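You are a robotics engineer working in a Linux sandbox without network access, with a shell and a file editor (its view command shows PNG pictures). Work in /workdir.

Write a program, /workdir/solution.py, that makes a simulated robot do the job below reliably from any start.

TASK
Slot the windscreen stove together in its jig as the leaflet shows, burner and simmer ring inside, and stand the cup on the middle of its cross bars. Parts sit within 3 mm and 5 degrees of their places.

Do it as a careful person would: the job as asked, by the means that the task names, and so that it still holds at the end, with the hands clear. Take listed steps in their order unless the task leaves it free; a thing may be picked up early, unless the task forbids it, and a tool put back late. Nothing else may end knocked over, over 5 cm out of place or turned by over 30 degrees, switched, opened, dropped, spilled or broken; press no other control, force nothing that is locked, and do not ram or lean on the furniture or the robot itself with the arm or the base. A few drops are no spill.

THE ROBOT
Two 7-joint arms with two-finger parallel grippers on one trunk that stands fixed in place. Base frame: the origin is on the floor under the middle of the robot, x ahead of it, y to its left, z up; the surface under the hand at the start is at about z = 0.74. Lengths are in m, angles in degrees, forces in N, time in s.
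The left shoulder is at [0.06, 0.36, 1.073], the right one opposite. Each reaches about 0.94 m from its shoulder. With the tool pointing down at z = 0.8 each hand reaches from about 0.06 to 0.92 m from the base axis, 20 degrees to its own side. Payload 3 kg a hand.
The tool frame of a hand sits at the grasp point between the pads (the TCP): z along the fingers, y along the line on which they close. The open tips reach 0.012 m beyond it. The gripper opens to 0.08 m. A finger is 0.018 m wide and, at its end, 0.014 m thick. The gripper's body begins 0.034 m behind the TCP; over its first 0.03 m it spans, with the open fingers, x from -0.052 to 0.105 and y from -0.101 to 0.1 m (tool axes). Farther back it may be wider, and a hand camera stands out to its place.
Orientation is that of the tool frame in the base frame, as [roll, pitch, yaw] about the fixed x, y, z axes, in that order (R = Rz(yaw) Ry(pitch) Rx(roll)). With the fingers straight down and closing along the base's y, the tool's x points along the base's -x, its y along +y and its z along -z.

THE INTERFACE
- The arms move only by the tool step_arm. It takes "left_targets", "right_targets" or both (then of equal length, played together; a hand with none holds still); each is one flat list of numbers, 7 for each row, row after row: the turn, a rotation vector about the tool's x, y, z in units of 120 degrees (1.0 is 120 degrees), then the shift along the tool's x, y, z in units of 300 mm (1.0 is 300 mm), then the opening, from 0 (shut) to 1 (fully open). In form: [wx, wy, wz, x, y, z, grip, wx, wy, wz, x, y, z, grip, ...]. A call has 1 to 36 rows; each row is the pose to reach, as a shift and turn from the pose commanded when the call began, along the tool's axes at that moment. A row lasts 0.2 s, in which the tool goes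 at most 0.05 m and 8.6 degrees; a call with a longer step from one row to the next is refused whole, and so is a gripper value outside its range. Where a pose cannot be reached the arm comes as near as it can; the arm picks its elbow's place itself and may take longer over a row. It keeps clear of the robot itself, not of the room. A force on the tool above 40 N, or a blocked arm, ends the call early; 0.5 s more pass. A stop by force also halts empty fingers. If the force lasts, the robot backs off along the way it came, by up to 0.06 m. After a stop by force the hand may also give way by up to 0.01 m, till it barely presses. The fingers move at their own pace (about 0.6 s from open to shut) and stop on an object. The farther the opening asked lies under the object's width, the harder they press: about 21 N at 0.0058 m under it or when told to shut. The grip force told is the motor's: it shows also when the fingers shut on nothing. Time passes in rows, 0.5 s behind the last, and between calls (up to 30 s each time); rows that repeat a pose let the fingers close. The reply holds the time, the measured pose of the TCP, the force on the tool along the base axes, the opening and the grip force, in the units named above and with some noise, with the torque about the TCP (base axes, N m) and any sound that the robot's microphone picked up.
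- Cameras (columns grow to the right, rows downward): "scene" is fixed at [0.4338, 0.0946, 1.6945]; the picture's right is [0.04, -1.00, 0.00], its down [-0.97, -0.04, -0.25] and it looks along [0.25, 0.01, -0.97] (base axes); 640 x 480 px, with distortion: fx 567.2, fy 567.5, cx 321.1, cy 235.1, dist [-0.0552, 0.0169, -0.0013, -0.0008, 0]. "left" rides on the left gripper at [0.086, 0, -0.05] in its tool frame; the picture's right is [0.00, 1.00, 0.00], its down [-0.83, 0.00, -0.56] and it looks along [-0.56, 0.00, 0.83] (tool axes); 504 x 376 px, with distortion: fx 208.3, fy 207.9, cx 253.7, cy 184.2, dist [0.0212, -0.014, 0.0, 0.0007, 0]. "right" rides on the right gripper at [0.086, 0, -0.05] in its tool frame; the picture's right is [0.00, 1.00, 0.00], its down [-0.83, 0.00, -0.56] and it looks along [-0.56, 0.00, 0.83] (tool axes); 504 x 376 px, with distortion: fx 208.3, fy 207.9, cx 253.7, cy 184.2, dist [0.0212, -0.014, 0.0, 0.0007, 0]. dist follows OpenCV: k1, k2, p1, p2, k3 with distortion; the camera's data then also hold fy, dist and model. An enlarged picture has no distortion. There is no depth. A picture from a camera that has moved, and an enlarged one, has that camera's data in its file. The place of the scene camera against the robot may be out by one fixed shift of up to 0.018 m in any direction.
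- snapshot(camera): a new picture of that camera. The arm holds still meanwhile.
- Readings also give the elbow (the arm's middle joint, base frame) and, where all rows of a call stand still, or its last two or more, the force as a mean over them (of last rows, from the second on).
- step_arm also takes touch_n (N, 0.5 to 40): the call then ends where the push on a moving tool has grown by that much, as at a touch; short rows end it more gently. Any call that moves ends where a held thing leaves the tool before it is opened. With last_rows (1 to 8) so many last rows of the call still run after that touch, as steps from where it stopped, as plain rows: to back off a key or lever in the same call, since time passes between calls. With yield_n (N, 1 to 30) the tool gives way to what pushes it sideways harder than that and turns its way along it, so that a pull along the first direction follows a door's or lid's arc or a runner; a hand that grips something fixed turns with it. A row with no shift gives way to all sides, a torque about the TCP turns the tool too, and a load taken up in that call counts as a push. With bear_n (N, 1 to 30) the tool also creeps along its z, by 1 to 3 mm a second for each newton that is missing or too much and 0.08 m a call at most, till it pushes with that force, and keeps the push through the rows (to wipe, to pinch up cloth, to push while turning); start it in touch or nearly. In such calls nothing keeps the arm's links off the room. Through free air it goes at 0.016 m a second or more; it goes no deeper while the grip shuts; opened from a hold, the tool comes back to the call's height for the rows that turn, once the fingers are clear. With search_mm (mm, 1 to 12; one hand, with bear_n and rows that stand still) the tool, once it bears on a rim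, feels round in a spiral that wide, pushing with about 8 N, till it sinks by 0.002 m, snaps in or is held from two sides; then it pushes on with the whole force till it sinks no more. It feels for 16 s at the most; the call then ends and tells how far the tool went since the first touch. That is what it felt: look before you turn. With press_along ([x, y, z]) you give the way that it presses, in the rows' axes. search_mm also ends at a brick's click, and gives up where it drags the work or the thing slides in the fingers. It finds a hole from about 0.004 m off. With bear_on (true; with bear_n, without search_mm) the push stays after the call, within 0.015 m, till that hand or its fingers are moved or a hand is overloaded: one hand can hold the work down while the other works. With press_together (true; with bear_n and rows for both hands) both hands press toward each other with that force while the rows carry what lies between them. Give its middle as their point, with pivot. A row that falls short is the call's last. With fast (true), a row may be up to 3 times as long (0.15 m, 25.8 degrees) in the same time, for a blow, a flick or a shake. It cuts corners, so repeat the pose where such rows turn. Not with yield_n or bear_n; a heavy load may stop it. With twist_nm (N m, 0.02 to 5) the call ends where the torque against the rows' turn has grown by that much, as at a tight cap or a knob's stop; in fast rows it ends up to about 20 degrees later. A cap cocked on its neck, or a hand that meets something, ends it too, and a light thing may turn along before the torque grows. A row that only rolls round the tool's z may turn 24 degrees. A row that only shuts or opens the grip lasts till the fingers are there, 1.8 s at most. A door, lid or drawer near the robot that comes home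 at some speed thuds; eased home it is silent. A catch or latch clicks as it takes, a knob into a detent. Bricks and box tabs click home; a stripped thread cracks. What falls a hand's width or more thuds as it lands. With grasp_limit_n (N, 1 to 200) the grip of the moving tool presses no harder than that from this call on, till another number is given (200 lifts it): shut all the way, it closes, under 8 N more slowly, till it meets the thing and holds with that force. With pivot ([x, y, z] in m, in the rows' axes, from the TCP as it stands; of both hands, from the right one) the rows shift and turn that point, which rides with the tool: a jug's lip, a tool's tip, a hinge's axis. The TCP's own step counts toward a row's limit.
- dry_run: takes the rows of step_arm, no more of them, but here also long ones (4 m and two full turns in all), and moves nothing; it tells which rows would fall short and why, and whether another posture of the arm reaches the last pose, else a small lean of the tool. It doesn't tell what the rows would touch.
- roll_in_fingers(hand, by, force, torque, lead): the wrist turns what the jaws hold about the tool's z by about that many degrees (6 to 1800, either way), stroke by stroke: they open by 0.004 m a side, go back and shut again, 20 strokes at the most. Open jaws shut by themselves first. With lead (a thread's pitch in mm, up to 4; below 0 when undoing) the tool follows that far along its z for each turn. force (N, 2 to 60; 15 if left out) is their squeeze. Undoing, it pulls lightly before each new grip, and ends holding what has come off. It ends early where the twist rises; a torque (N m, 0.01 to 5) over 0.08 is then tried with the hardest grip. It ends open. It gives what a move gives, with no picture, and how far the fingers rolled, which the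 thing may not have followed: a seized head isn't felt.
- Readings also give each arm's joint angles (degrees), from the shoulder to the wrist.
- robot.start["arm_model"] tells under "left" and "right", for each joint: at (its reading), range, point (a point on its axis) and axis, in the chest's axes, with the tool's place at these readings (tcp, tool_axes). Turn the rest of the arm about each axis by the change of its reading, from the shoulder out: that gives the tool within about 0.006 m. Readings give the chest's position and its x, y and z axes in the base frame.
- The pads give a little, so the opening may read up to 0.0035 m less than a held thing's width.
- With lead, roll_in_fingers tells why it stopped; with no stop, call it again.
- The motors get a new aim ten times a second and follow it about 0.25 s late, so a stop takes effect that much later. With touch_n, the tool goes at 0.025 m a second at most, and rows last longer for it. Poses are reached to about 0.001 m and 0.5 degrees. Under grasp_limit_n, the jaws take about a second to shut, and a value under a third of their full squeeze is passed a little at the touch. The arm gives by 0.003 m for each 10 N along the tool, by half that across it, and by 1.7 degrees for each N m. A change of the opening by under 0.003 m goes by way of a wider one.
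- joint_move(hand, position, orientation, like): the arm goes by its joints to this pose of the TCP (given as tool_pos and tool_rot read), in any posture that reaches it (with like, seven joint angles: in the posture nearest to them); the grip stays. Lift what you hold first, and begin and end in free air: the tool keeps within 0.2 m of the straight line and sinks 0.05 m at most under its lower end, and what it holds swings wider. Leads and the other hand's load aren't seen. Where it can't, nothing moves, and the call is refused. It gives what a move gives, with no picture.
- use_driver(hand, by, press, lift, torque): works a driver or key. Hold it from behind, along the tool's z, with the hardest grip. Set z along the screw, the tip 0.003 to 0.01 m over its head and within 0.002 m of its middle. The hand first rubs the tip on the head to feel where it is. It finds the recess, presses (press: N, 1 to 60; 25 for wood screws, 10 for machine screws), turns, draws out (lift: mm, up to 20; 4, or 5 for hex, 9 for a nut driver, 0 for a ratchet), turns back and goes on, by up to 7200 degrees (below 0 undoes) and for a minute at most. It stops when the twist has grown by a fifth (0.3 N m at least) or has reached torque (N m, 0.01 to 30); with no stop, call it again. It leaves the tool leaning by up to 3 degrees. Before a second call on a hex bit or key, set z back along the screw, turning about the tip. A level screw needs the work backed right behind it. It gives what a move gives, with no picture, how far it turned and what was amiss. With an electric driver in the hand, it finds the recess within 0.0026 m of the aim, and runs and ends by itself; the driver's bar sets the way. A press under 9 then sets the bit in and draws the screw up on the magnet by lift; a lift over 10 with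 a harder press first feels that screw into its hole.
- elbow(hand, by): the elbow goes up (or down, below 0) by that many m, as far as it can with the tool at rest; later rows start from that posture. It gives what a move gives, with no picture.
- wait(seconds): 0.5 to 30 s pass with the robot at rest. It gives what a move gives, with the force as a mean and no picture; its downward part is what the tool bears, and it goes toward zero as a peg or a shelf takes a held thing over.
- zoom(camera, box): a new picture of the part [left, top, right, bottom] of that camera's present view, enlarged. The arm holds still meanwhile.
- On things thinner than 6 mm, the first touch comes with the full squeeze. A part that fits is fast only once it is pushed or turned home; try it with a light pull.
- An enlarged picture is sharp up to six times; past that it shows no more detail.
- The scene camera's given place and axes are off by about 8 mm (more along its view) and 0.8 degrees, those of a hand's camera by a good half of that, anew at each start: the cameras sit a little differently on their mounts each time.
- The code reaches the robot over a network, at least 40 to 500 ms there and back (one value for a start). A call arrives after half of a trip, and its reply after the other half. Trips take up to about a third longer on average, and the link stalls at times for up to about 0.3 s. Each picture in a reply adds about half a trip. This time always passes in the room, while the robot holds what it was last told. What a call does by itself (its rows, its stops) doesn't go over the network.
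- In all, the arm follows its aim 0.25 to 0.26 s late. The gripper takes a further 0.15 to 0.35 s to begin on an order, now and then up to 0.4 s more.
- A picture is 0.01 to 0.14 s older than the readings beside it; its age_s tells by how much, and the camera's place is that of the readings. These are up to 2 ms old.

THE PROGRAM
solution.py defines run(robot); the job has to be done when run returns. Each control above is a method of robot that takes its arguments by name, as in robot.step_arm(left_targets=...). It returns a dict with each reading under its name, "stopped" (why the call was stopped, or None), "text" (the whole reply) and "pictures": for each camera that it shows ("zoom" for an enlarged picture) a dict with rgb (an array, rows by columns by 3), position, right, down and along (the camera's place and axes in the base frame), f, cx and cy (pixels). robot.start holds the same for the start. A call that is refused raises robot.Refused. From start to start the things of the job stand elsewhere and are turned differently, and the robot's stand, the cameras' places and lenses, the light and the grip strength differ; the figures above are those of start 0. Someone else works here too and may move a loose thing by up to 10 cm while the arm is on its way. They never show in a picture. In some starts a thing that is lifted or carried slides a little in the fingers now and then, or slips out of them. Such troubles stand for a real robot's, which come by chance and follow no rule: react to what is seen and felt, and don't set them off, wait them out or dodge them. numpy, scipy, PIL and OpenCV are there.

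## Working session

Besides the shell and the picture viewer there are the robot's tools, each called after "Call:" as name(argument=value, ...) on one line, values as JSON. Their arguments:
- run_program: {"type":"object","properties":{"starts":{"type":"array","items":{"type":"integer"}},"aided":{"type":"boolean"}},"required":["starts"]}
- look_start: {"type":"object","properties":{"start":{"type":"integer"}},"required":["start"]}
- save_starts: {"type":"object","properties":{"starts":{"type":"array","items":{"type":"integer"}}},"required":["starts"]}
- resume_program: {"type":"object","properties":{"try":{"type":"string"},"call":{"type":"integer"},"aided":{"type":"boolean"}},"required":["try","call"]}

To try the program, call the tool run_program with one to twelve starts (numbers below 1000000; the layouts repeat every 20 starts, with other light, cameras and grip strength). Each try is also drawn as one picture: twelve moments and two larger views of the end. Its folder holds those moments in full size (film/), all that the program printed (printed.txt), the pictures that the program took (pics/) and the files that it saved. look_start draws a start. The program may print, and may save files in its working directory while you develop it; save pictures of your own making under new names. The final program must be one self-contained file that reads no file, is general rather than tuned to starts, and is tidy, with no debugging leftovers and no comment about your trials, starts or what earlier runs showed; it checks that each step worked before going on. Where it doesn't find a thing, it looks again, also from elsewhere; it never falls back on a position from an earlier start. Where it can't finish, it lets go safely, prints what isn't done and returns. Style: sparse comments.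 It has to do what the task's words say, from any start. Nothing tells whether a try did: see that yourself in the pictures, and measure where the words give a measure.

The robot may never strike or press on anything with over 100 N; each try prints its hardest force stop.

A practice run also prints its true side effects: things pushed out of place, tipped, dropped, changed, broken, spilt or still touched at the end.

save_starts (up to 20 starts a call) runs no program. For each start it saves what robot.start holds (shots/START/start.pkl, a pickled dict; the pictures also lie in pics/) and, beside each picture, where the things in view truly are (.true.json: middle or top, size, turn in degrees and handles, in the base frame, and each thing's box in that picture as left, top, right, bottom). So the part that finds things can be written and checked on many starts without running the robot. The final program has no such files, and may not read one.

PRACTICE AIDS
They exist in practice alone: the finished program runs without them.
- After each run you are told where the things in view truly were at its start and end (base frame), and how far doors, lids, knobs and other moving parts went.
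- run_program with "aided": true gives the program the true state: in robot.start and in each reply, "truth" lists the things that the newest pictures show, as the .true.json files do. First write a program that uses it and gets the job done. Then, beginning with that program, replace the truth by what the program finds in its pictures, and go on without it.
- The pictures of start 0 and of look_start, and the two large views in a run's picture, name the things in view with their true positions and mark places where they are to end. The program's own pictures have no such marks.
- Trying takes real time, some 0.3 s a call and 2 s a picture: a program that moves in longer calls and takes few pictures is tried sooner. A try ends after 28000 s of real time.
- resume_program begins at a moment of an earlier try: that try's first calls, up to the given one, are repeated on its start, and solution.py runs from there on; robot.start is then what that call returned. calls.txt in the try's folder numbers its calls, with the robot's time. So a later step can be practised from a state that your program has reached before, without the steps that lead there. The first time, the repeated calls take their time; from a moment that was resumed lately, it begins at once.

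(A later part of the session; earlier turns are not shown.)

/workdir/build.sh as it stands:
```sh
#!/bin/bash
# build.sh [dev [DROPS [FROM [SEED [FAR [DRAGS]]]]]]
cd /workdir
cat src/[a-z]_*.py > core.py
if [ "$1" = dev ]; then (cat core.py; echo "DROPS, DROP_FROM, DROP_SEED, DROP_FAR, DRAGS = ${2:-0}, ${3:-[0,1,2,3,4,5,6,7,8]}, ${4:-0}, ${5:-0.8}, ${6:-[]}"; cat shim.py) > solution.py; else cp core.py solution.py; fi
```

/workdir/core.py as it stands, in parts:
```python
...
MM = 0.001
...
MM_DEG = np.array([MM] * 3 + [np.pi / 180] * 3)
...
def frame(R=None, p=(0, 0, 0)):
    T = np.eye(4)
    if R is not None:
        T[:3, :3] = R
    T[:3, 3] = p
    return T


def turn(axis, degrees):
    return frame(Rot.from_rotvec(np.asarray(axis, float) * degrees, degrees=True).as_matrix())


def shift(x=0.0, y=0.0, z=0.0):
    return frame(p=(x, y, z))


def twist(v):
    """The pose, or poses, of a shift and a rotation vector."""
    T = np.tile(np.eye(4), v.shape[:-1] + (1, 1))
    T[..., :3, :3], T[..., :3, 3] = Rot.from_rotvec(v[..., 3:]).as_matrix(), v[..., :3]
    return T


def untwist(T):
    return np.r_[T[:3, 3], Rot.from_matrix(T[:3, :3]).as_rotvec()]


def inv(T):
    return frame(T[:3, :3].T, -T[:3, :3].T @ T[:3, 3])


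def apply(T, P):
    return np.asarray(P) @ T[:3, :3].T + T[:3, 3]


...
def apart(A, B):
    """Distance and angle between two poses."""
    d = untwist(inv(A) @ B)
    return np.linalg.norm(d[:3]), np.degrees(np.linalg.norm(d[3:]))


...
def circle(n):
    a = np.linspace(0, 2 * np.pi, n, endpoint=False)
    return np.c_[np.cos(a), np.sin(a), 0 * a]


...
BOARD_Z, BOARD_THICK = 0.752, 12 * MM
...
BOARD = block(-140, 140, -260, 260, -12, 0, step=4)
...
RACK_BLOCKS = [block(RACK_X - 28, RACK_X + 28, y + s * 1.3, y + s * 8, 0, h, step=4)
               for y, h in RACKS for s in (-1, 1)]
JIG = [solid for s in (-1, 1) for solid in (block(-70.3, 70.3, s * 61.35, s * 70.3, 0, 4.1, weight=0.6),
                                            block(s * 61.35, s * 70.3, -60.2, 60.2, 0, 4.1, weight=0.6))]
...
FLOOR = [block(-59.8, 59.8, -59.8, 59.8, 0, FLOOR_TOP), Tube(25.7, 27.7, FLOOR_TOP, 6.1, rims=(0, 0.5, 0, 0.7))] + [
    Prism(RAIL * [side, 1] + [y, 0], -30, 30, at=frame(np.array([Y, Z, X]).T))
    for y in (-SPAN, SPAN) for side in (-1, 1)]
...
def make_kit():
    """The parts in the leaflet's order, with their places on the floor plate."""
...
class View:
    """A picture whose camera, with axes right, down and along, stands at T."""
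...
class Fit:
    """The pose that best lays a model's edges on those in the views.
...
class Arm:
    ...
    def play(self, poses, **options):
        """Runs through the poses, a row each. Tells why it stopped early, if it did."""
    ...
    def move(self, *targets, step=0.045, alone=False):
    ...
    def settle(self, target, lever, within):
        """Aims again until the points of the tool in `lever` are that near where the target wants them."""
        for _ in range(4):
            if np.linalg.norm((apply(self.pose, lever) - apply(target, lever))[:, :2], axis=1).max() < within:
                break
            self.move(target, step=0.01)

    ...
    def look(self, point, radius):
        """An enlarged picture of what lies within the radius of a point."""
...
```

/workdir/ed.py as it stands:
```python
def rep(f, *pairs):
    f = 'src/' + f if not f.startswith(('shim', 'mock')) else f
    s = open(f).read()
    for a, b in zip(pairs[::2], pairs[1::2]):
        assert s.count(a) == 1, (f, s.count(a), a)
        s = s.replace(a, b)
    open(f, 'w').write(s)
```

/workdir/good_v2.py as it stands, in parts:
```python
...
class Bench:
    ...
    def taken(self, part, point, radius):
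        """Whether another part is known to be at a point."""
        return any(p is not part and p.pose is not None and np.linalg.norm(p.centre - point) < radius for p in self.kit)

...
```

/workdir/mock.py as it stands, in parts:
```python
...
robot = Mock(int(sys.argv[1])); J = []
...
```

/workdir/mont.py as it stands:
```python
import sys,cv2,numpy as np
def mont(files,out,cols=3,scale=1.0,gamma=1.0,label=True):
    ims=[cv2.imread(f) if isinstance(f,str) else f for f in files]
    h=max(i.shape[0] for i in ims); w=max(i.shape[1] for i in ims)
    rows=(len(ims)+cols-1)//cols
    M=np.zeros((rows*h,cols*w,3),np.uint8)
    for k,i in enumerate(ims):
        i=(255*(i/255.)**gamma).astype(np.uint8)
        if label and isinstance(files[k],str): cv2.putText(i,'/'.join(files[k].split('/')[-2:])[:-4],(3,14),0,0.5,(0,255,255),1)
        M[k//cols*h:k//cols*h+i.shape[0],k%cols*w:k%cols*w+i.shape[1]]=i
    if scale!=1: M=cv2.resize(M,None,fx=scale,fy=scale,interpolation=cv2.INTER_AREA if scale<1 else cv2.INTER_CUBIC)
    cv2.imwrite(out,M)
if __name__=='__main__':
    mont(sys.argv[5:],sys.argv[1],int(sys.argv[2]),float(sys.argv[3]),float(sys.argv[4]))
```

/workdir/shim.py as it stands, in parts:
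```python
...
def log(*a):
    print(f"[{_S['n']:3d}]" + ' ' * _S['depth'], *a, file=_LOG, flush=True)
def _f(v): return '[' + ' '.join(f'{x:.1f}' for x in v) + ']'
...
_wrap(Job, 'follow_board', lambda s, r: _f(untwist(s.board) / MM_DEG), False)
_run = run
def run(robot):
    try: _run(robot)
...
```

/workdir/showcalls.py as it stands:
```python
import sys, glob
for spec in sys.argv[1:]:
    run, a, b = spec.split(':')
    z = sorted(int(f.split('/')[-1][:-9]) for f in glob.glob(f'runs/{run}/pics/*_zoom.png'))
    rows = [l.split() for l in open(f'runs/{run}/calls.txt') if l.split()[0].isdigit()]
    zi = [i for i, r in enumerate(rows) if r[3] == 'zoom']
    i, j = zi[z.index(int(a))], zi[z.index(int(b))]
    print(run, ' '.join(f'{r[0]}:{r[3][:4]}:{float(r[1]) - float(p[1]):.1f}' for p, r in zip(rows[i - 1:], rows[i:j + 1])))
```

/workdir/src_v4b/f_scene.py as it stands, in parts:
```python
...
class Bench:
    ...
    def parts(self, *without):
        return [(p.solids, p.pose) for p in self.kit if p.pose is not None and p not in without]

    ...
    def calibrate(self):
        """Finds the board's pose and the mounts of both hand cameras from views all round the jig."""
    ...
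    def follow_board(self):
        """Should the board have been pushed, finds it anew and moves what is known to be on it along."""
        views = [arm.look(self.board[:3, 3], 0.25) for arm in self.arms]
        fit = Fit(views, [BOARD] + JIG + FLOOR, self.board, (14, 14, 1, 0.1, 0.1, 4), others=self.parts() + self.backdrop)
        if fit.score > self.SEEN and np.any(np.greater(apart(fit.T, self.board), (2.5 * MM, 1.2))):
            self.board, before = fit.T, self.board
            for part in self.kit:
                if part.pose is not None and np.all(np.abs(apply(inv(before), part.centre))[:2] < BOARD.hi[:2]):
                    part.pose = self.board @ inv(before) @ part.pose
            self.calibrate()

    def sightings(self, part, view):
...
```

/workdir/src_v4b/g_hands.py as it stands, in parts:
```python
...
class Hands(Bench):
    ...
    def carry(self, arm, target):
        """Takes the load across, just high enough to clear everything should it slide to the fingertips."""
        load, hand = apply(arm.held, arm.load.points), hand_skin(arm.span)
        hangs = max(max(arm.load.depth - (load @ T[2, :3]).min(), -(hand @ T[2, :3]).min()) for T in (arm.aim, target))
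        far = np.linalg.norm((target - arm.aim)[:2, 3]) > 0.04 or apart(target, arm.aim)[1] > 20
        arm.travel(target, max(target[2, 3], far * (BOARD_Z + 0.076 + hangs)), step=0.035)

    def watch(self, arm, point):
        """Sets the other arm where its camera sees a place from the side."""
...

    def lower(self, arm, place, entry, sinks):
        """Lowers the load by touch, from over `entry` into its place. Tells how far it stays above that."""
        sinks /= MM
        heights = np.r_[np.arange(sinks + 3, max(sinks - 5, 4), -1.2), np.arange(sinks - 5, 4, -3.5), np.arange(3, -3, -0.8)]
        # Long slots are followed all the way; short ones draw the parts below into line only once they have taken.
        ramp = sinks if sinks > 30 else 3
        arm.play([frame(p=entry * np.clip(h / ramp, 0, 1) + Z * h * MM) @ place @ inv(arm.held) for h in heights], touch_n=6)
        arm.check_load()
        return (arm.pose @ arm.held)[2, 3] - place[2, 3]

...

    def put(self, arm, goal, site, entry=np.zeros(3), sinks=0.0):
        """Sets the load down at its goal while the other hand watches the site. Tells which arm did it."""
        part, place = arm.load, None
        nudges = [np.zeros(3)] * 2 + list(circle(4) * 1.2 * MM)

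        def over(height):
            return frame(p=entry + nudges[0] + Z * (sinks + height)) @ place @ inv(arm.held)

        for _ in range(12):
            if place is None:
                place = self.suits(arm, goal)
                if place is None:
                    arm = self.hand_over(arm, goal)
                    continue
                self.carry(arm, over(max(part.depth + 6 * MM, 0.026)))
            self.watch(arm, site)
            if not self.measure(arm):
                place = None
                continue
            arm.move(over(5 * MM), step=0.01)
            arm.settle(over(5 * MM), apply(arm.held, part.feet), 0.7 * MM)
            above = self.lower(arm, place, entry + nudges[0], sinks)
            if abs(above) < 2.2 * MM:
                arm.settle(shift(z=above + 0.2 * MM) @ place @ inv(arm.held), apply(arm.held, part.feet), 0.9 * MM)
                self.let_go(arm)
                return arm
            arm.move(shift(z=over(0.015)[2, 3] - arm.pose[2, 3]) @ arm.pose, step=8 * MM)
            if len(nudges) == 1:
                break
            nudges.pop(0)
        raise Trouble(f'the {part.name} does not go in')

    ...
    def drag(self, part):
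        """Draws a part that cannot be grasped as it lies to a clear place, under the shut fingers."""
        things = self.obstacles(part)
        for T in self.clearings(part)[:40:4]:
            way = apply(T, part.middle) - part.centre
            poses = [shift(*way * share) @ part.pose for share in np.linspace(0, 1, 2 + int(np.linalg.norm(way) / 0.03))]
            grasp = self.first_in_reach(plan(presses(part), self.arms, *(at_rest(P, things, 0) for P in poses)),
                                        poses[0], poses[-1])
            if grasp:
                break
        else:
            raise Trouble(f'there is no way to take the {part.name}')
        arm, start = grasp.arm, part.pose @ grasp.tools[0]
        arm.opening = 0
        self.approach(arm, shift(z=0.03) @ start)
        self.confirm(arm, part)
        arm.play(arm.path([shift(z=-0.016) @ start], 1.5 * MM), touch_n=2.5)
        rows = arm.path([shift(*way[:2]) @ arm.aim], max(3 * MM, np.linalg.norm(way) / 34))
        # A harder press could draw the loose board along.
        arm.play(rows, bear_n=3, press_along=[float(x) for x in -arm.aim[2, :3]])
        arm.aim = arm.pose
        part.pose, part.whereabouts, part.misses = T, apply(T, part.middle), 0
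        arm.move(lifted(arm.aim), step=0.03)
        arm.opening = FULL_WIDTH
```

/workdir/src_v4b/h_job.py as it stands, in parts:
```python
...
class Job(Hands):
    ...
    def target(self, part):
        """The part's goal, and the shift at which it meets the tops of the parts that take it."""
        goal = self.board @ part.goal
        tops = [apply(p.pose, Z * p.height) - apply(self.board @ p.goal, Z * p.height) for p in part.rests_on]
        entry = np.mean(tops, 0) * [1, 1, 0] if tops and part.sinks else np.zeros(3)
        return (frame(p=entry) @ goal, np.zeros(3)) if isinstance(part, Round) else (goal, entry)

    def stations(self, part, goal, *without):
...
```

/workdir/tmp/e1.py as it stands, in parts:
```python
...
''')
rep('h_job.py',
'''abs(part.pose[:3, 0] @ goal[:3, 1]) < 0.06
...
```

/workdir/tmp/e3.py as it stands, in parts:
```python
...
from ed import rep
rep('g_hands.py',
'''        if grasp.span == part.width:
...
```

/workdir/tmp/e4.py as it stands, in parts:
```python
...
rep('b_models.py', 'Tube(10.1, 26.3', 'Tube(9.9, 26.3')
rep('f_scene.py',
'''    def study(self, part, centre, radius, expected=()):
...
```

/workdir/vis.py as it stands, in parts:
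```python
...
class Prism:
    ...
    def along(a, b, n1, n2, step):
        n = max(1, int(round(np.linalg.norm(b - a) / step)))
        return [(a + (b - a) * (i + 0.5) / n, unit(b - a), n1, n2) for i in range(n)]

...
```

View /workdir/tmp/m.png

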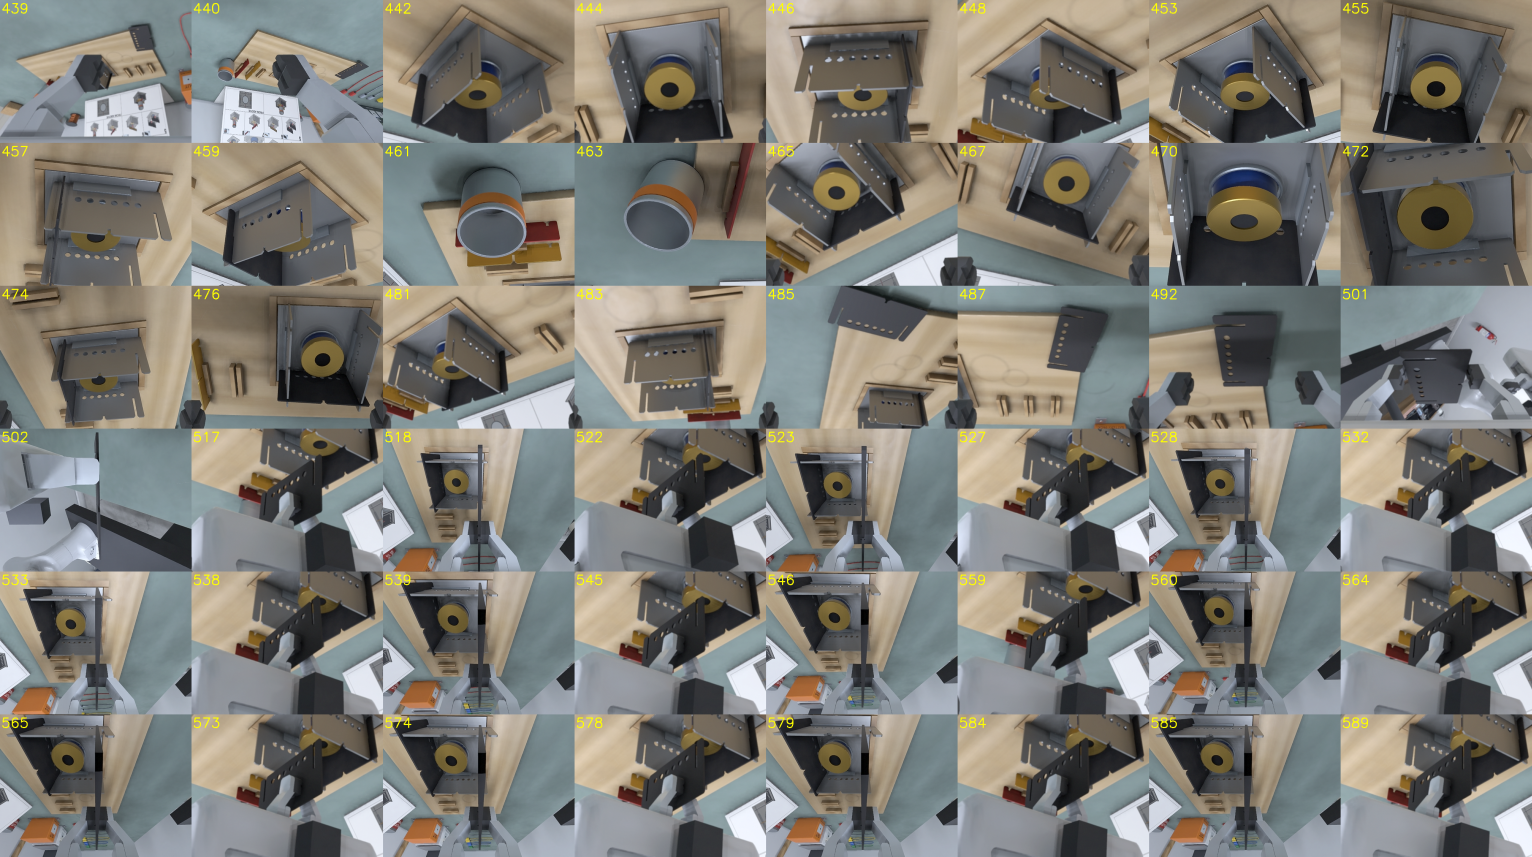

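View /workdir/tmp/m2.png

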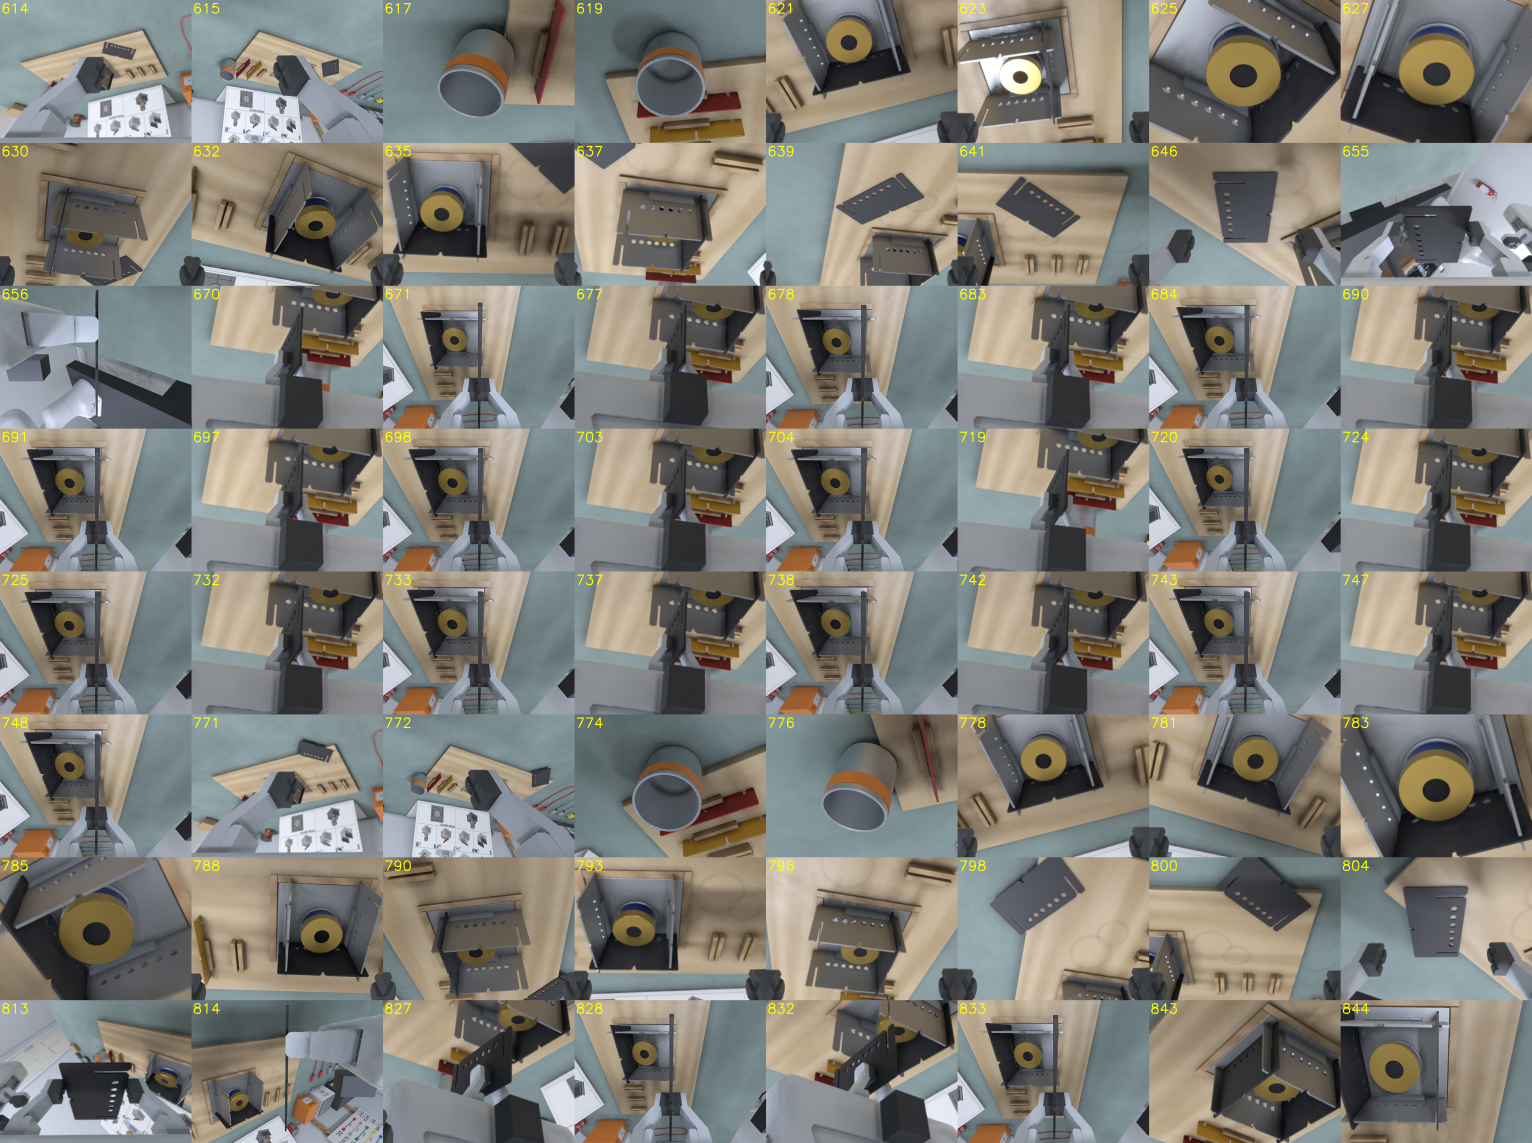

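```bash
cd /workdir && python3 showcalls.py 037_start102:517:614 037_start102:670:771 037_start102:827:843 037_start102:165:175; cat runs/037_start102/pics/518_zoom.json | head -c 900; ls runs/037_start102/film
```

```text
037_start102 465:zoom:0.1 466:zoom:0.0 467:step:1.7 468:step:4.4 469:step:2.1 470:zoom:0.1 471:zoom:0.1 472:step:1.2 473:step:4.4 474:step:2.2 475:zoom:0.0 476:zoom:0.1 477:step:1.3 478:step:4.5 479:step:2.1 480:zoom:0.1 481:zoom:0.1 482:step:1.2 483:step:1.0 484:step:4.3 485:step:2.1 486:zoom:0.1 487:zoom:0.1 488:step:1.3 489:step:0.9 490:step:4.2 491:step:2.0 492:zoom:0.0 493:zoom:0.1 494:step:1.3 495:step:0.9 496:step:4.2 497:step:2.0 498:step:1.0 499:step:1.9 500:step:0.8 501:step:2.3 502:dry_:0.1 503:step:1.4 504:dry_:0.0 505:step:2.4 506:zoom:0.0 507:zoom:0.1 508:step:1.5 509:step:4.2 510:step:1.9 511:zoom:0.1 512:zoom:0.1 513:step:1.2 514:step:1.0 515:step:0.9 516:step:1.0 517:step:1.0 518:step:4.1 519:step:2.0 520:zoom:0.0 521:zoom:0.1 522:step:1.1 523:step:4.2 524:step:1.9 525:zoom:0.1 526:zoom:0.0 527:step:1.3 528:step:4.2 529:step:2.0 530:zoom:0.0 531:zoom:0.1 532:step:1.3 533:step:4.1 534:step:2.0 535:zoom:0.0 536:zoom:0.1 537:step:1.3 538:step:0.9 539:step:1.0 540:step:4.2 541:step:1.9 542:step:1.0 543:step:1.7 544:step:0.8 545:step:2.3 546:step:1.0 547:dry_:0.1 548:step:2.1 549:step:7.8 550:step:3.2 551:step:1.3 552:step:1.6 553:step:1.7 554:step:0.9 555:step:1.9 556:step:0.8 557:step:4.1 558:join:2.3 559:zoom:0.0
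037_start102 613:zoom:0.1 614:zoom:0.1 615:step:1.4 616:step:1.0 617:step:0.9 618:step:4.5 619:step:2.1 620:zoom:0.1 621:zoom:0.1 622:step:1.2 623:step:1.0 624:step:4.1 625:step:2.0 626:zoom:0.1 627:zoom:0.0 628:step:1.3 629:step:1.0 630:step:0.9 631:step:4.1 632:step:2.0 633:zoom:0.0 634:zoom:0.1 635:step:1.3 636:step:0.9 637:step:1.0 638:step:4.2 639:step:1.9 640:zoom:0.1 641:zoom:0.0 642:step:1.3 643:step:1.0 644:step:4.0 645:step:2.0 646:zoom:0.2 647:zoom:0.1 648:step:1.2 649:step:1.0 650:step:1.1 651:step:4.1 652:step:2.2 653:step:0.9 654:step:2.0 655:step:0.8 656:step:2.7 657:dry_:0.1 658:step:1.3 659:dry_:0.1 660:step:2.7 661:zoom:0.1 662:zoom:0.1 663:step:1.4 664:step:4.2 665:step:2.0 666:zoom:0.0 667:zoom:0.1 668:step:1.3 669:step:0.9 670:step:1.0 671:step:1.2 672:step:4.2 673:step:1.9 674:zoom:0.1 675:zoom:0.1 676:step:1.2 677:step:4.2 678:step:2.0 679:zoom:0.0 680:zoom:0.1 681:step:1.2 682:step:4.2 683:step:2.0 684:zoom:0.0 685:zoom:0.1 686:step:1.3 687:step:4.2 688:step:1.9 689:zoom:0.1 690:zoom:0.1 691:step:1.3 692:step:0.9 693:step:4.2 694:step:2.0 695:step:0.9 696:step:2.0 697:step:0.7 698:step:2.8 699:step:0.9 700:dry_:0.1 701:step:2.2 702:step:7.7 703:step:3.7 704:step:1.4 705:step:1.5 706:step:1.7 707:step:1.0 708:step:2.1 709:step:0.7 710:step:4.2 711:join:2.3 712:zoom:0.1
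037_start102 766:zoom:0.1 767:zoom:0.0 768:step:1.5 769:step:4.3 770:step:2.2 771:zoom:0.1 772:zoom:0.1 773:step:1.2 774:step:1.0 775:step:1.0 776:step:0.9 777:step:7.1 778:step:0.9 779:step:1.4 780:step:1.5 781:step:1.7 782:zoom:0.1
037_start102 138:zoom:0.1 139:zoom:0.1 140:step:1.4 141:step:6.8 142:step:1.1 143:step:1.3 144:step:1.6 145:step:1.2 146:zoom:0.0
{"position": [0.628, -0.016, 0.9639], "right": [-0.9995, 0.0314, 0.003], "down": [0.0295, 0.8951, 0.4449], "along": [0.0113, 0.4448, -0.8956], "f": 206.7, "cx": 251.9, "cy": 179.4, "age_s": 0.021}00_0s.png
01_51s.png
02_97s.png
03_155s.png
04_248s.png
05_343s.png
06_553s.png
07_723s.png
08_897s.png
09_1135s.png
10_1327s.png
11_1589s.png
```

```bash
cd /workdir && python3 - <<'E'
import cv2
from mont import mont
def show(ns, out, cols=8, s=0.38):
    ims=[]
    for n in ns:
        im=cv2.imread(f'runs/037_start102/pics/{n:03d}_zoom.png'); cv2.putText(im,str(n),(3,34),0,1.2,(0,255,255),2); ims.append(im)
    mont(ims,out,cols,s,0.6)
show([522,523,528,677,678,691,832,833,828],'tmp/m.png',3,1.0)
E
```

```text
(no output)
```

View /workdir/tmp/m.png

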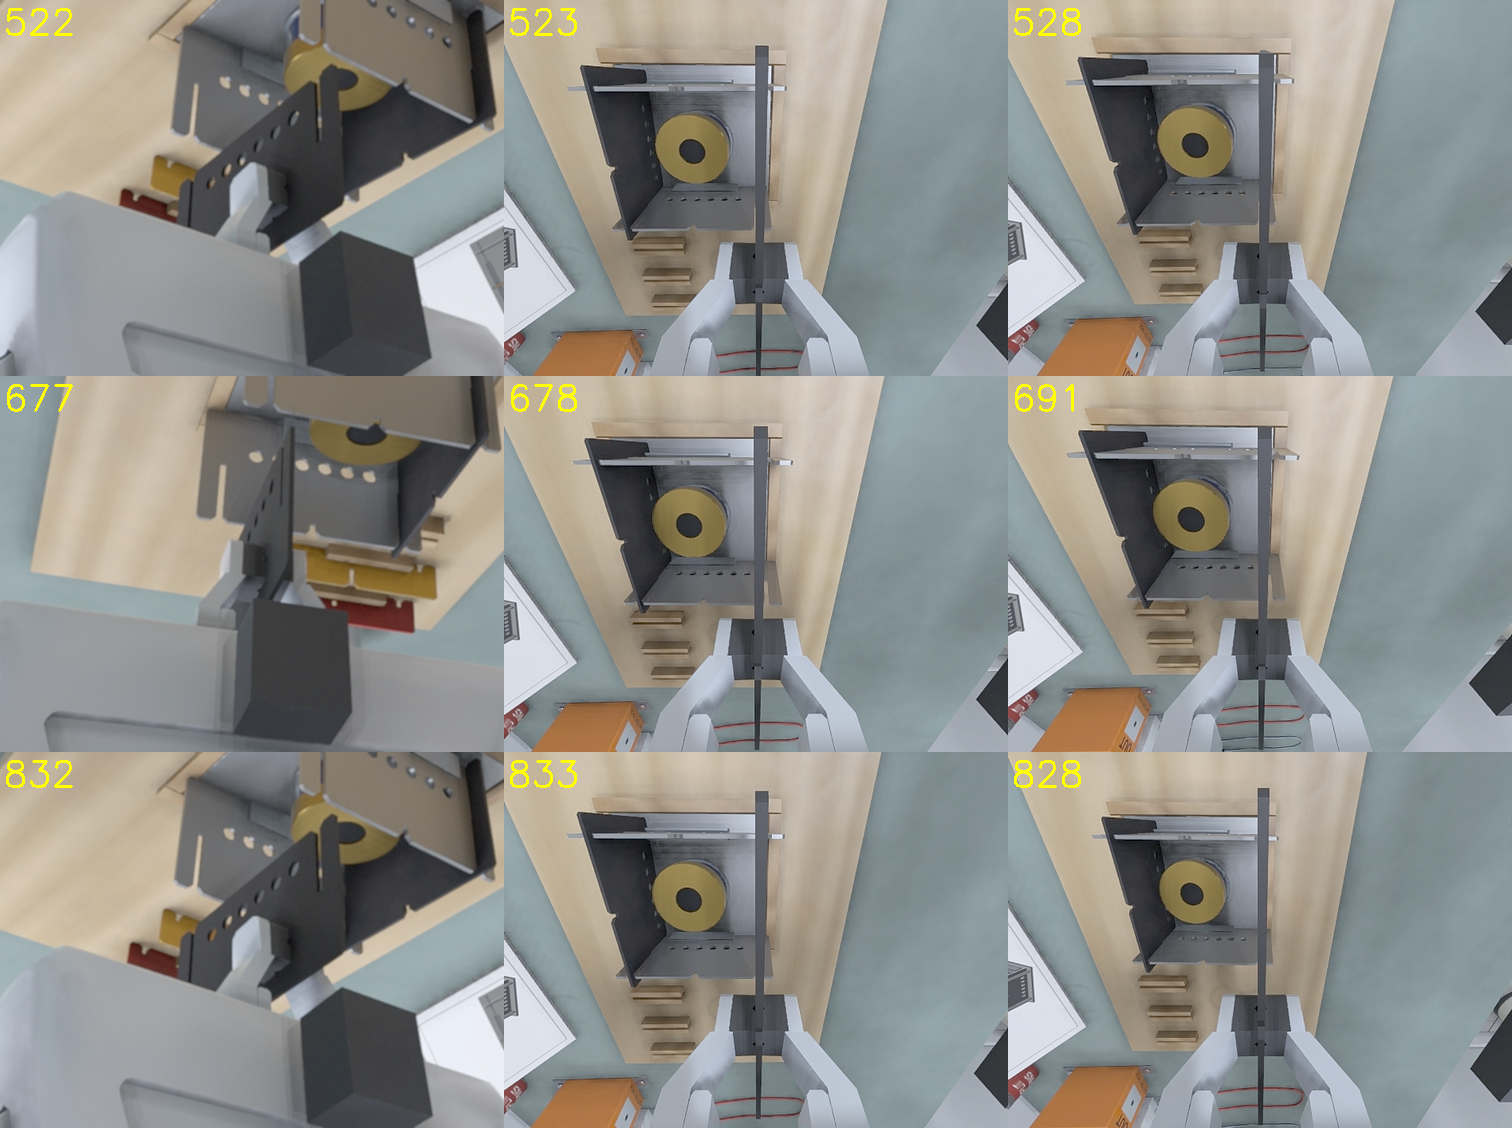

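```bash
cd /workdir && sed -n 1,140p src/c_vision.py
```

```text
# ---------------------------------------------------------------- vision

# Hue from and to, saturation from and to, least value.
COLOURS = {'blue': (205, 255, 0.45, 1, 0.05), 'brass': (34, 56, 0.58, 1, 0.08), 'orange': (13, 31, 0.62, 1, 0.12),
           'gold': (26, 56, 0.54, 1, 0.06), 'red': (-15, 16, 0.55, 1, 0.04), 'wood': (22, 46, 0.2, 0.58, 0.12)}


class View:
    """A picture whose camera, with axes right, down and along, stands at T."""

    def __init__(self, picture, T=None):
        axes = np.array([picture['right'], picture['down'], picture['along']]).T
        self.T = frame(Rot.from_matrix(axes).as_matrix(), picture['position']) if T is None else T
        self.rgb, self.dist = picture['rgb'], picture.get('dist')
        self.f = np.array([picture['f'], picture.get('fy', picture['f'])])
        self.c = np.array([picture['cx'], picture['cy']])
        self.size, self.hands = np.array(self.rgb.shape[1::-1]), []
        self.image = cv2.GaussianBlur(np.sqrt(self.rgb.astype(np.float32) + 4), (0, 0), 0.7)
        self.hsv = cv2.cvtColor(np.maximum(self.image ** 2 - 4, 0) / 255, cv2.COLOR_RGB2HSV)

    @property
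    def eye(self):
        return self.T[:3, 3]

    def bend(self, xy):
        if self.dist is None:
            return xy
        k1, k2, p1, p2, k3 = self.dist
        x, y = xy[..., 0], xy[..., 1]
        r2 = np.minimum(x * x + y * y, 3)
        g = 1 + r2 * (k1 + r2 * (k2 + r2 * k3))
        return np.stack([x * g + 2 * p1 * x * y + p2 * (r2 + 2 * x * x),
                         y * g + 2 * p2 * x * y + p1 * (r2 + 2 * y * y)], -1)

    def project(self, P):
        C = apply(inv(self.T), P)
        return self.bend(C[..., :2] / np.maximum(C[..., 2:], 1e-4)) * self.f + self.c

    def on_plane(self, uv, z):
        """Where the rays through pixels meet the level z."""
        xy = seen = (np.asarray(uv, float) - self.c) / self.f
        for _ in range(4):
            xy = xy + seen - self.bend(xy)
        ray = xy @ self.T[:3, :2].T + self.T[:3, 2]
        return self.eye + ray * (z - self.eye[2]) / np.minimum(ray[..., 2:], -1e-3)

    def within(self, uv, margin=3):
        return np.all((uv > margin) & (uv < self.size - 1 - margin), -1)

    def sees(self, P, things=()):
        ok = self.within(self.project(P)) & ((P - self.eye) @ self.T[:3, 2] > 0.02)
        ok[ok] = unhidden(P[ok], self.eye, [*things, *self.hands])
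        return ok

    def mask(self, colour):
        h0, h1, s0, s1, v0 = COLOURS[colour]
        h, s, v = np.moveaxis(self.hsv, 2, 0)
        return (((h - h0) % 360 <= h1 - h0) & (s >= s0) & (s <= s1) & (v >= v0)).astype(np.uint8)

    def blobs(self, colour):
        """Middle and area in pixels of each patch of a colour."""
        _, _, stats, middles = cv2.connectedComponentsWithStats(self.mask(colour))
        return [(m, s[4]) for m, s in zip(middles[1:], stats[1:]) if s[4] >= 8]

    def profiles(self, uv, normal, reach):
        """Edge strength across each point, every half pixel from -reach to reach."""
        across = uv[:, None] + normal[:, None] * np.arange(-reach - 1, reach + 1.1, 0.5)[:, None]
        side = normal[:, None, ::-1] * [1, -1]
        a, b, c = (sample(self.image, across + side * k) for k in (-2, 0, 2))
        mean = (a + b + c) / 3
        strength = np.linalg.norm(mean[:, 4:] - mean[:, :-4], axis=2)
        return np.maximum(strength - 0.4 * np.linalg.norm(a - c, axis=2)[:, 2:-2], 0)


def sample(image, uv):
    uv = np.clip(uv, -10, 2000).astype(np.float32)
    return cv2.remap(image, uv[..., 0], uv[..., 1], cv2.INTER_LINEAR, borderMode=cv2.BORDER_REPLICATE)


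class Fit:
    """The pose that best lays a model's edges on those in the views.

    It is sought near `start`, by shifts and turns in the frame `about` of spread `sigma`
    (mm and degrees). `others` are (solids, pose) pairs that may hide the model.
    `score` is the share of the visible edges that were found; `merit` also counts how many they are.
    """
    FULL, FAINT = 0.9, 0.2

    def __init__(self, views, solids, start, sigma, about=None, others=()):
        self.views, self.solids, self.others = views, solids, list(others)
        self.about = start if about is None else about
        self.rest = inv(self.about) @ start
        self.sigma = np.array(sigma) * MM_DEG
        self.x, self.information, self.score, self.merit = np.zeros(6), np.eye(6), 0.0, -np.inf
        for width in (1.0, 0.25):
            if not self.choose_points():
                return
            self.anneal(width)
        if self.choose_points():
            for reach in (3, 2, 1.5, 1.5):
                self.refine(reach)

    @property
    def T(self):
        return self.pose(self.x)

    @property
    def covariance(self):
        return np.linalg.inv(self.information) * np.outer(self.sigma, self.sigma)

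    def pose(self, x):
        return self.about @ twist(x * self.sigma) @ self.rest

    def choose_points(self):
        T, self.points = self.T, []
        for view in self.views:
            eye = apply(inv(T), view.eye)
            P, D, N, W = edges_of(self.solids, eye)
            ok = W > 0
            ok[ok] = view.sees(apply(T, (P + N * 0.2 * MM)[ok]), [(self.solids, T)] + self.others)
            # Edges seen end-on crowd their points into a few pixels.
            W = W * np.minimum(1, 1.5 * np.linalg.norm(np.cross(D, unit(P - eye)), axis=1))
            if ok.any():
                self.points.append((view, P[ok], D[ok], W[ok]))
        self.count = sum(len(p[1]) for p in self.points)
        return self.count >= 20

    def linearise(self):
        T = self.T
        moved = [self.pose(self.x + e * 1e-3) for e in np.eye(6)]
        for view, P, D, W in self.points:
            uv = view.project(apply(T, P))
            normal = unit(view.project(apply(T, P + D * 1e-4)) - uv)[:, ::-1] * [1, -1]
            J = np.stack([np.sum((view.project(apply(M, P)) - uv) * normal, 1) * 1e3 for M in moved], 1)
            yield view, uv, normal, J, W * view.within(uv)

    def anneal(self, width):
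        """A population search over the whole spread, on edge profiles that get ever sharper."""
        terms = list(self.linearise())
        J, W = (np.concatenate([term[i] for term in terms]) for i in (3, 4))
```

```bash
cd /workdir && cat > t25.py <<'E'
import json, cv2
from core import *
np.set_printoptions(precision=1, suppress=True)
def load(n):
    j = json.load(open(f'runs/037_start102/pics/{n:03d}_zoom.json')); j['rgb'] = cv2.imread(f'runs/037_start102/pics/{n:03d}_zoom.png')[..., ::-1].copy()
    return View(j)
kit = make_kit()
B0 = shift(.679, .043, BOARD_Z) @ turn(Z, -2)
for group in ([474, 476, 481, 483], [630, 632, 635, 637], [788, 790, 793, 796]):
    views = []
    for n in group:
        v = load(n)
        others = [(p.solids, B0 @ p.goal) for p in kit[:5]]
        f = Fit([v], FLOOR + JIG + RACK_BLOCKS, B0, (5, 5, 5, 1, 1, 1), others=others)
        v.T = B0 @ inv(f.T) @ v.T; views.append(v); print(n, round(f.score, 2), end='; ')
    print()
    for p in kit[2:5]:
        others = [(q.solids, B0 @ q.goal) for q in kit[:5] if q is not p] + [(FLOOR, B0)]
        f = Fit(views, p.solids, B0 @ p.goal, (5, 3, 1, 2.5, 1, 3), B0 @ p.goal @ shift(*p.middle), others)
        print('  ', p.name, round(f.score, 2), untwist(inv(B0) @ f.T @ shift(*p.middle)) / MM_DEG)
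E
OMP_NUM_THREADS=1 python3 t25.py
```

```text
474 0.8; 476 0.84; 481 0.81; 483 0.87; 
   first side wall 0.8 [ -6.  -44.9  35.8  -1.8   0.5   0.1]
   second side wall 0.81 [-0.9 46.2 35.2  0.1 -0.   0. ]
   first end wall 0.86 [42.4  0.5 35.2 -0.   0.1 87.5]
630 0.79; 632 0.82; 635 0.78; 637 0.6; 
   first side wall 0.45 [ -3.4 -46.3  35.    0.   -0.3  -3.6]
   second side wall 0.71 [-7.  46.3 35.4 -0.   0.6 -0. ]
   first end wall 0.74 [37.3  0.3 34.6  1.3  1.4 87.6]
788 0.85; 790 0.76; 793 0.83; 796 0.73; 
   first side wall 0.54 [  0.8 -46.   35.7  -0.3   0.8  -0. ]
   second side wall 0.5 [ 0.8 46.1 35.8 -0.   0.5 -0.3]
   first end wall 0.8 [34.5  0.1 34.8  1.5  1.5 89.9]
```

```bash
cd /workdir && python3 - <<'E'
import cv2
from mont import mont
def show(ns, out, cols=8, s=0.38):
    ims=[]
    for n in ns:
        im=cv2.imread(f'runs/037_start102/pics/{n:03d}_zoom.png'); cv2.putText(im,str(n),(3,34),0,1.2,(0,255,255),2); ims.append(im)
    mont(ims,out,cols,s,0.7)
show([342,483,637,790,796,844],'tmp/m.png',3,1.0)
E
```

```text
(no output)
```

View /workdir/tmp/m.png

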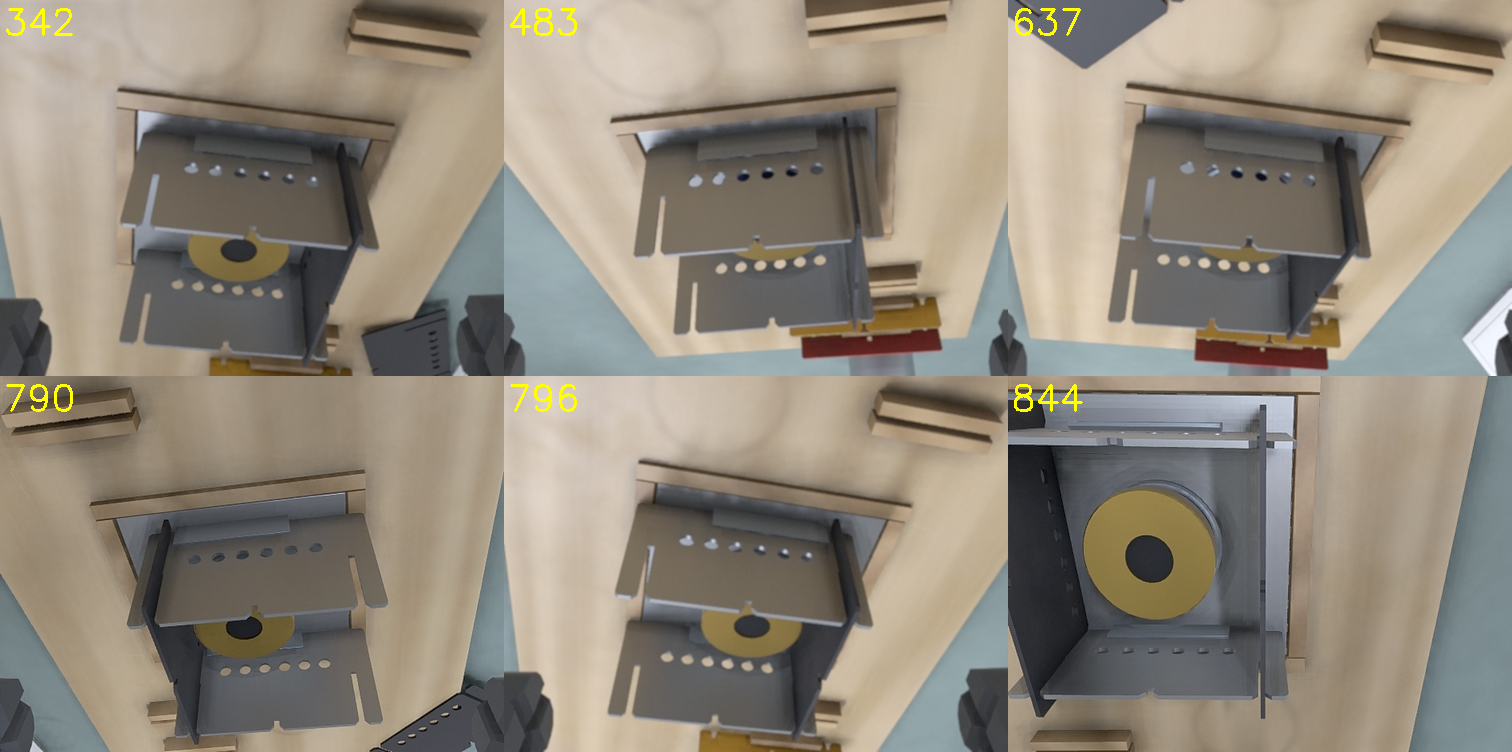

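```bash
cd /workdir && rm -rf src_v4 && cp -r src src_v4 && python3 - <<'E'
from ed import rep
rep('g_hands.py', '''    def lower(self, arm, place, entry, sinks):
        """Lowers the load by touch, from over `entry` into its place. Tells how far it stays above that."""
        sinks /= MM
        heights = np.r_[np.arange(sinks + 3, max(sinks - 5, 4), -1.2), np.arange(sinks - 5, 4, -3.5), np.arange(3, -3, -0.8)]
        # Long slots are followed all the way; short ones draw the parts below into line only once they have taken.
        ramp = sinks if sinks > 30 else 3
        arm.play([frame(p=entry * np.clip(h / ramp, 0, 1) + Z * h * MM) @ place @ inv(arm.held) for h in heights], touch_n=6)
''', '''    def lower(self, arm, place, over, sinks):
        """Lowers the load by touch along the tool poses `over(height)`. Tells how far it stays above its place."""
        sinks /= MM
        heights = np.r_[np.arange(sinks + 3, max(sinks - 5, 4), -1.2), np.arange(sinks - 5, 4, -3.5), np.arange(3, -3, -0.8)]
        arm.play([over(height * MM) for height in heights], touch_n=6)
''', '''    def put(self, arm, goal, site, entry=np.zeros(3), sinks=0.0):
        """Sets the load down at its goal while the other hand watches the site. Tells which arm did it."""
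        part, place = arm.load, None
        nudges = [np.zeros(3)] * 2 + list(circle(4) * 1.2 * MM)

        def over(height):
            return frame(p=entry + nudges[0] + Z * (sinks + height)) @ place @ inv(arm.held)
''', '''    def put(self, arm, goal, site, entry=np.zeros(6), sinks=0.0):
        """Sets the load down at its goal while the other hand watches the site. Tells which arm did it."""
        part, place, doubt = arm.load, None, self.shaken
        nudges = [np.zeros(6)] * 2 + [np.r_[way * 1.2 * MM, 0, 0, 0] for way in circle(4)]
        # The parts below are drawn into line once their slots have taken; a long slot also follows their lean.
        ramps = np.r_[sinks, [0.4 * sinks] * 5] if sinks > 0.03 else 3 * MM

        def over(height):
            aside = twist((entry + nudges[0]) * np.clip(height / ramps, 0, 1))
            return shift(z=height) @ goal @ aside @ inv(goal) @ place @ inv(arm.held)
''', '''                self.carry(arm, over(max(part.depth + 6 * MM, 0.026)))
            self.watch(arm, site)
''', '''                self.carry(arm, over(sinks + max(part.depth + 6 * MM, 0.026)))
            self.watch(arm, site)
            if doubt:
                moved = self.follow_board()
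                goal, place, doubt = moved @ goal, moved @ place, False
''', '''            arm.move(over(5 * MM), step=0.01)
            arm.settle(over(5 * MM), apply(arm.held, part.feet), 0.7 * MM)
            above = self.lower(arm, place, entry + nudges[0], sinks)
''', '''            arm.move(over(sinks + 5 * MM), step=0.01)
            arm.settle(over(sinks + 5 * MM), apply(arm.held, part.feet), 0.7 * MM)
            above = self.lower(arm, place, over, sinks)
''', "over(0.015)[2, 3]", "over(sinks + 0.015)[2, 3]",
'''        part.pose, part.whereabouts, part.misses = T, apply(T, part.middle), 0
''', '''        part.pose, part.whereabouts, part.misses, self.shaken = T, apply(T, part.middle), 0, True
''')
rep('f_scene.py', '''        """Should the board have been pushed, finds it anew and moves what is known to be on it along."""
        views = [arm.look(self.board[:3, 3], 0.25) for arm in self.arms]
        fit = Fit(views, [BOARD] + JIG + FLOOR, self.board, (14, 14, 1, 0.1, 0.1, 4), others=self.parts() + self.backdrop)
        if fit.score > self.SEEN and np.any(np.greater(apart(fit.T, self.board), (2.5 * MM, 1.2))):
            self.board, before = fit.T, self.board
            for part in self.kit:
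                if part.pose is not None and np.all(np.abs(apply(inv(before), part.centre))[:2] < BOARD.hi[:2]):
                    part.pose = self.board @ inv(before) @ part.pose
            self.calibrate()
''', '''        """Should the board have been pushed, finds it anew and moves what is on it along. Tells by what motion."""
        before, loads = self.board, [(arm.load.solids, arm.pose @ arm.held) for arm in self.arms if arm.load]
        views = [arm.look(before[:3, 3], 0.25) for arm in self.arms]
        fit = Fit(views, [BOARD] + JIG + FLOOR, before, (14, 14, 1, 0.1, 0.1, 4), others=self.parts() + self.backdrop + loads)
        if fit.score > self.SEEN and np.any(np.greater(apart(fit.T, before), (2.5 * MM, 1.2))):
            self.board = fit.T
            for part in self.kit:
                if part.pose is not None and np.all(np.abs(apply(inv(before), part.centre))[:2] < BOARD.hi[:2]):
                    part.pose = self.board @ inv(before) @ part.pose
            if not loads:
                self.calibrate()
        return self.board @ inv(before)
''')
rep('h_job.py', '''        """The part's goal, and the shift at which it meets the tops of the parts that take it."""
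        goal = self.board @ part.goal
        tops = [apply(p.pose, Z * p.height) - apply(self.board @ p.goal, Z * p.height) for p in part.rests_on]
        entry = np.mean(tops, 0) * [1, 1, 0] if tops and part.sinks else np.zeros(3)
        return (frame(p=entry) @ goal, np.zeros(3)) if isinstance(part, Round) else (goal, entry)
''', '''        """The part's goal, and the shift and turn from there at which it meets the tops of the parts that take it."""
        goal, entry = self.board @ part.goal, np.zeros(6)
        if part.rests_on and part.sinks:
            due = np.array([apply(inv(part.goal) @ p.goal, Z * p.height) for p in part.rests_on])
            off = np.array([apply(inv(goal) @ p.pose, Z * p.height) for p in part.rests_on]) - due
            entry[:2] = off.mean(0)[:2]
            if isinstance(part, Round):
                return goal @ twist(entry), np.zeros(6)
            entry[5] = (off[1, 1] - off[0, 1]) / (due[1, 0] - due[0, 0])
        return goal, entry
''')
s = open('shim.py').read()
s = s.replace("_run = run\n", '''_target = Job.target
def _target2(self, part):
    goal, entry = _target(self, part)
    if SLIDES and part is self.kit[4] and not _S.get('slid'):
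        rng = np.random.default_rng(zlib.crc32(repr((self.link.robot.start['left_tool_pos'], DROP_SEED)).encode()))
        off = np.array([0, rng.choice([-1, 1]) * rng.uniform(3, 12), 0, 0, 0, rng.uniform(-4, 4)]) * MM_DEG
        log('FORCED SLIDE', off / MM_DEG); goal, entry = goal @ twist(off), entry - off
    log('entry', part.name, _f(entry / MM_DEG))
    return goal, entry
Job.target = _target2
_inspect = Job.inspect
def _inspect2(self, part):
    r = _inspect(self, part)
    if SLIDES and part is self.kit[4] and not _S.get('slid'):
        _S['slid'] = self.shaken = r = True
    return r
Job.inspect = _inspect2
_fetch = Job.fetch
def _fetch2(self, part, goal):
    arm = _fetch(self, part, goal)
    if SLIDES and part is self.kit[7] and not _S.get('pushed'):
        _S['pushed'] = True; rng = np.random.default_rng(zlib.crc32(repr(self.link.robot.start['left_tool_pos']).encode()))
        d = rng.uniform(-1, 1, 6) * [14, 14, 0, 0, 0, 2.5]; M = self.board @ twist(d * MM_DEG) @ inv(self.board)
        log('FAKED PUSH', _f(d), 'from', _f(untwist(self.board) / MM_DEG)); self.board = M @ self.board; goal[:] = M @ goal
        for p in self.kit:
            if p.pose is not None and np.all(np.abs(apply(inv(self.board), p.centre))[:2] < BOARD.hi[:2]): p.pose = M @ p.pose
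    return arm
Job.fetch = _fetch2
_run = run
''')
open('shim.py', 'w').write(s)
s = open('build.sh').read().replace('DROP_FAR, DRAGS =', 'DROP_FAR, DRAGS, SLIDES =').replace('${6:-[]}"', '${6:-[]}, ${7:-0}"')
open('build.sh', 'w').write(s)
E
./build.sh dev 0 "[0]" 3 1.0 "[]" 1; export OMP_NUM_THREADS=1; timeout 500 python3 mock.py 3 | tail -3;  timeout 500 python3 mock.py 5 drop=4 | tail -8
```

```text
['3'] calls 144 pics 75 sim 310 real 31 off [0.4, 0.5, 0.2, 0.2, 0.1, 0.4, 0.5, 0.4, 0.3]
   trouble: 62 the left arm stopped: the held thing left the tool
   recover 62 second side wall
   recover done 2s
   hand_over 90
   hand_over done 2s
['5', 'drop=4'] calls 205 pics 121 sim 475 real 68 off [0.4, 0.6, 0.3, 0.3, 0.4, 0.2, 0.3, 0.4, 0.1]
```

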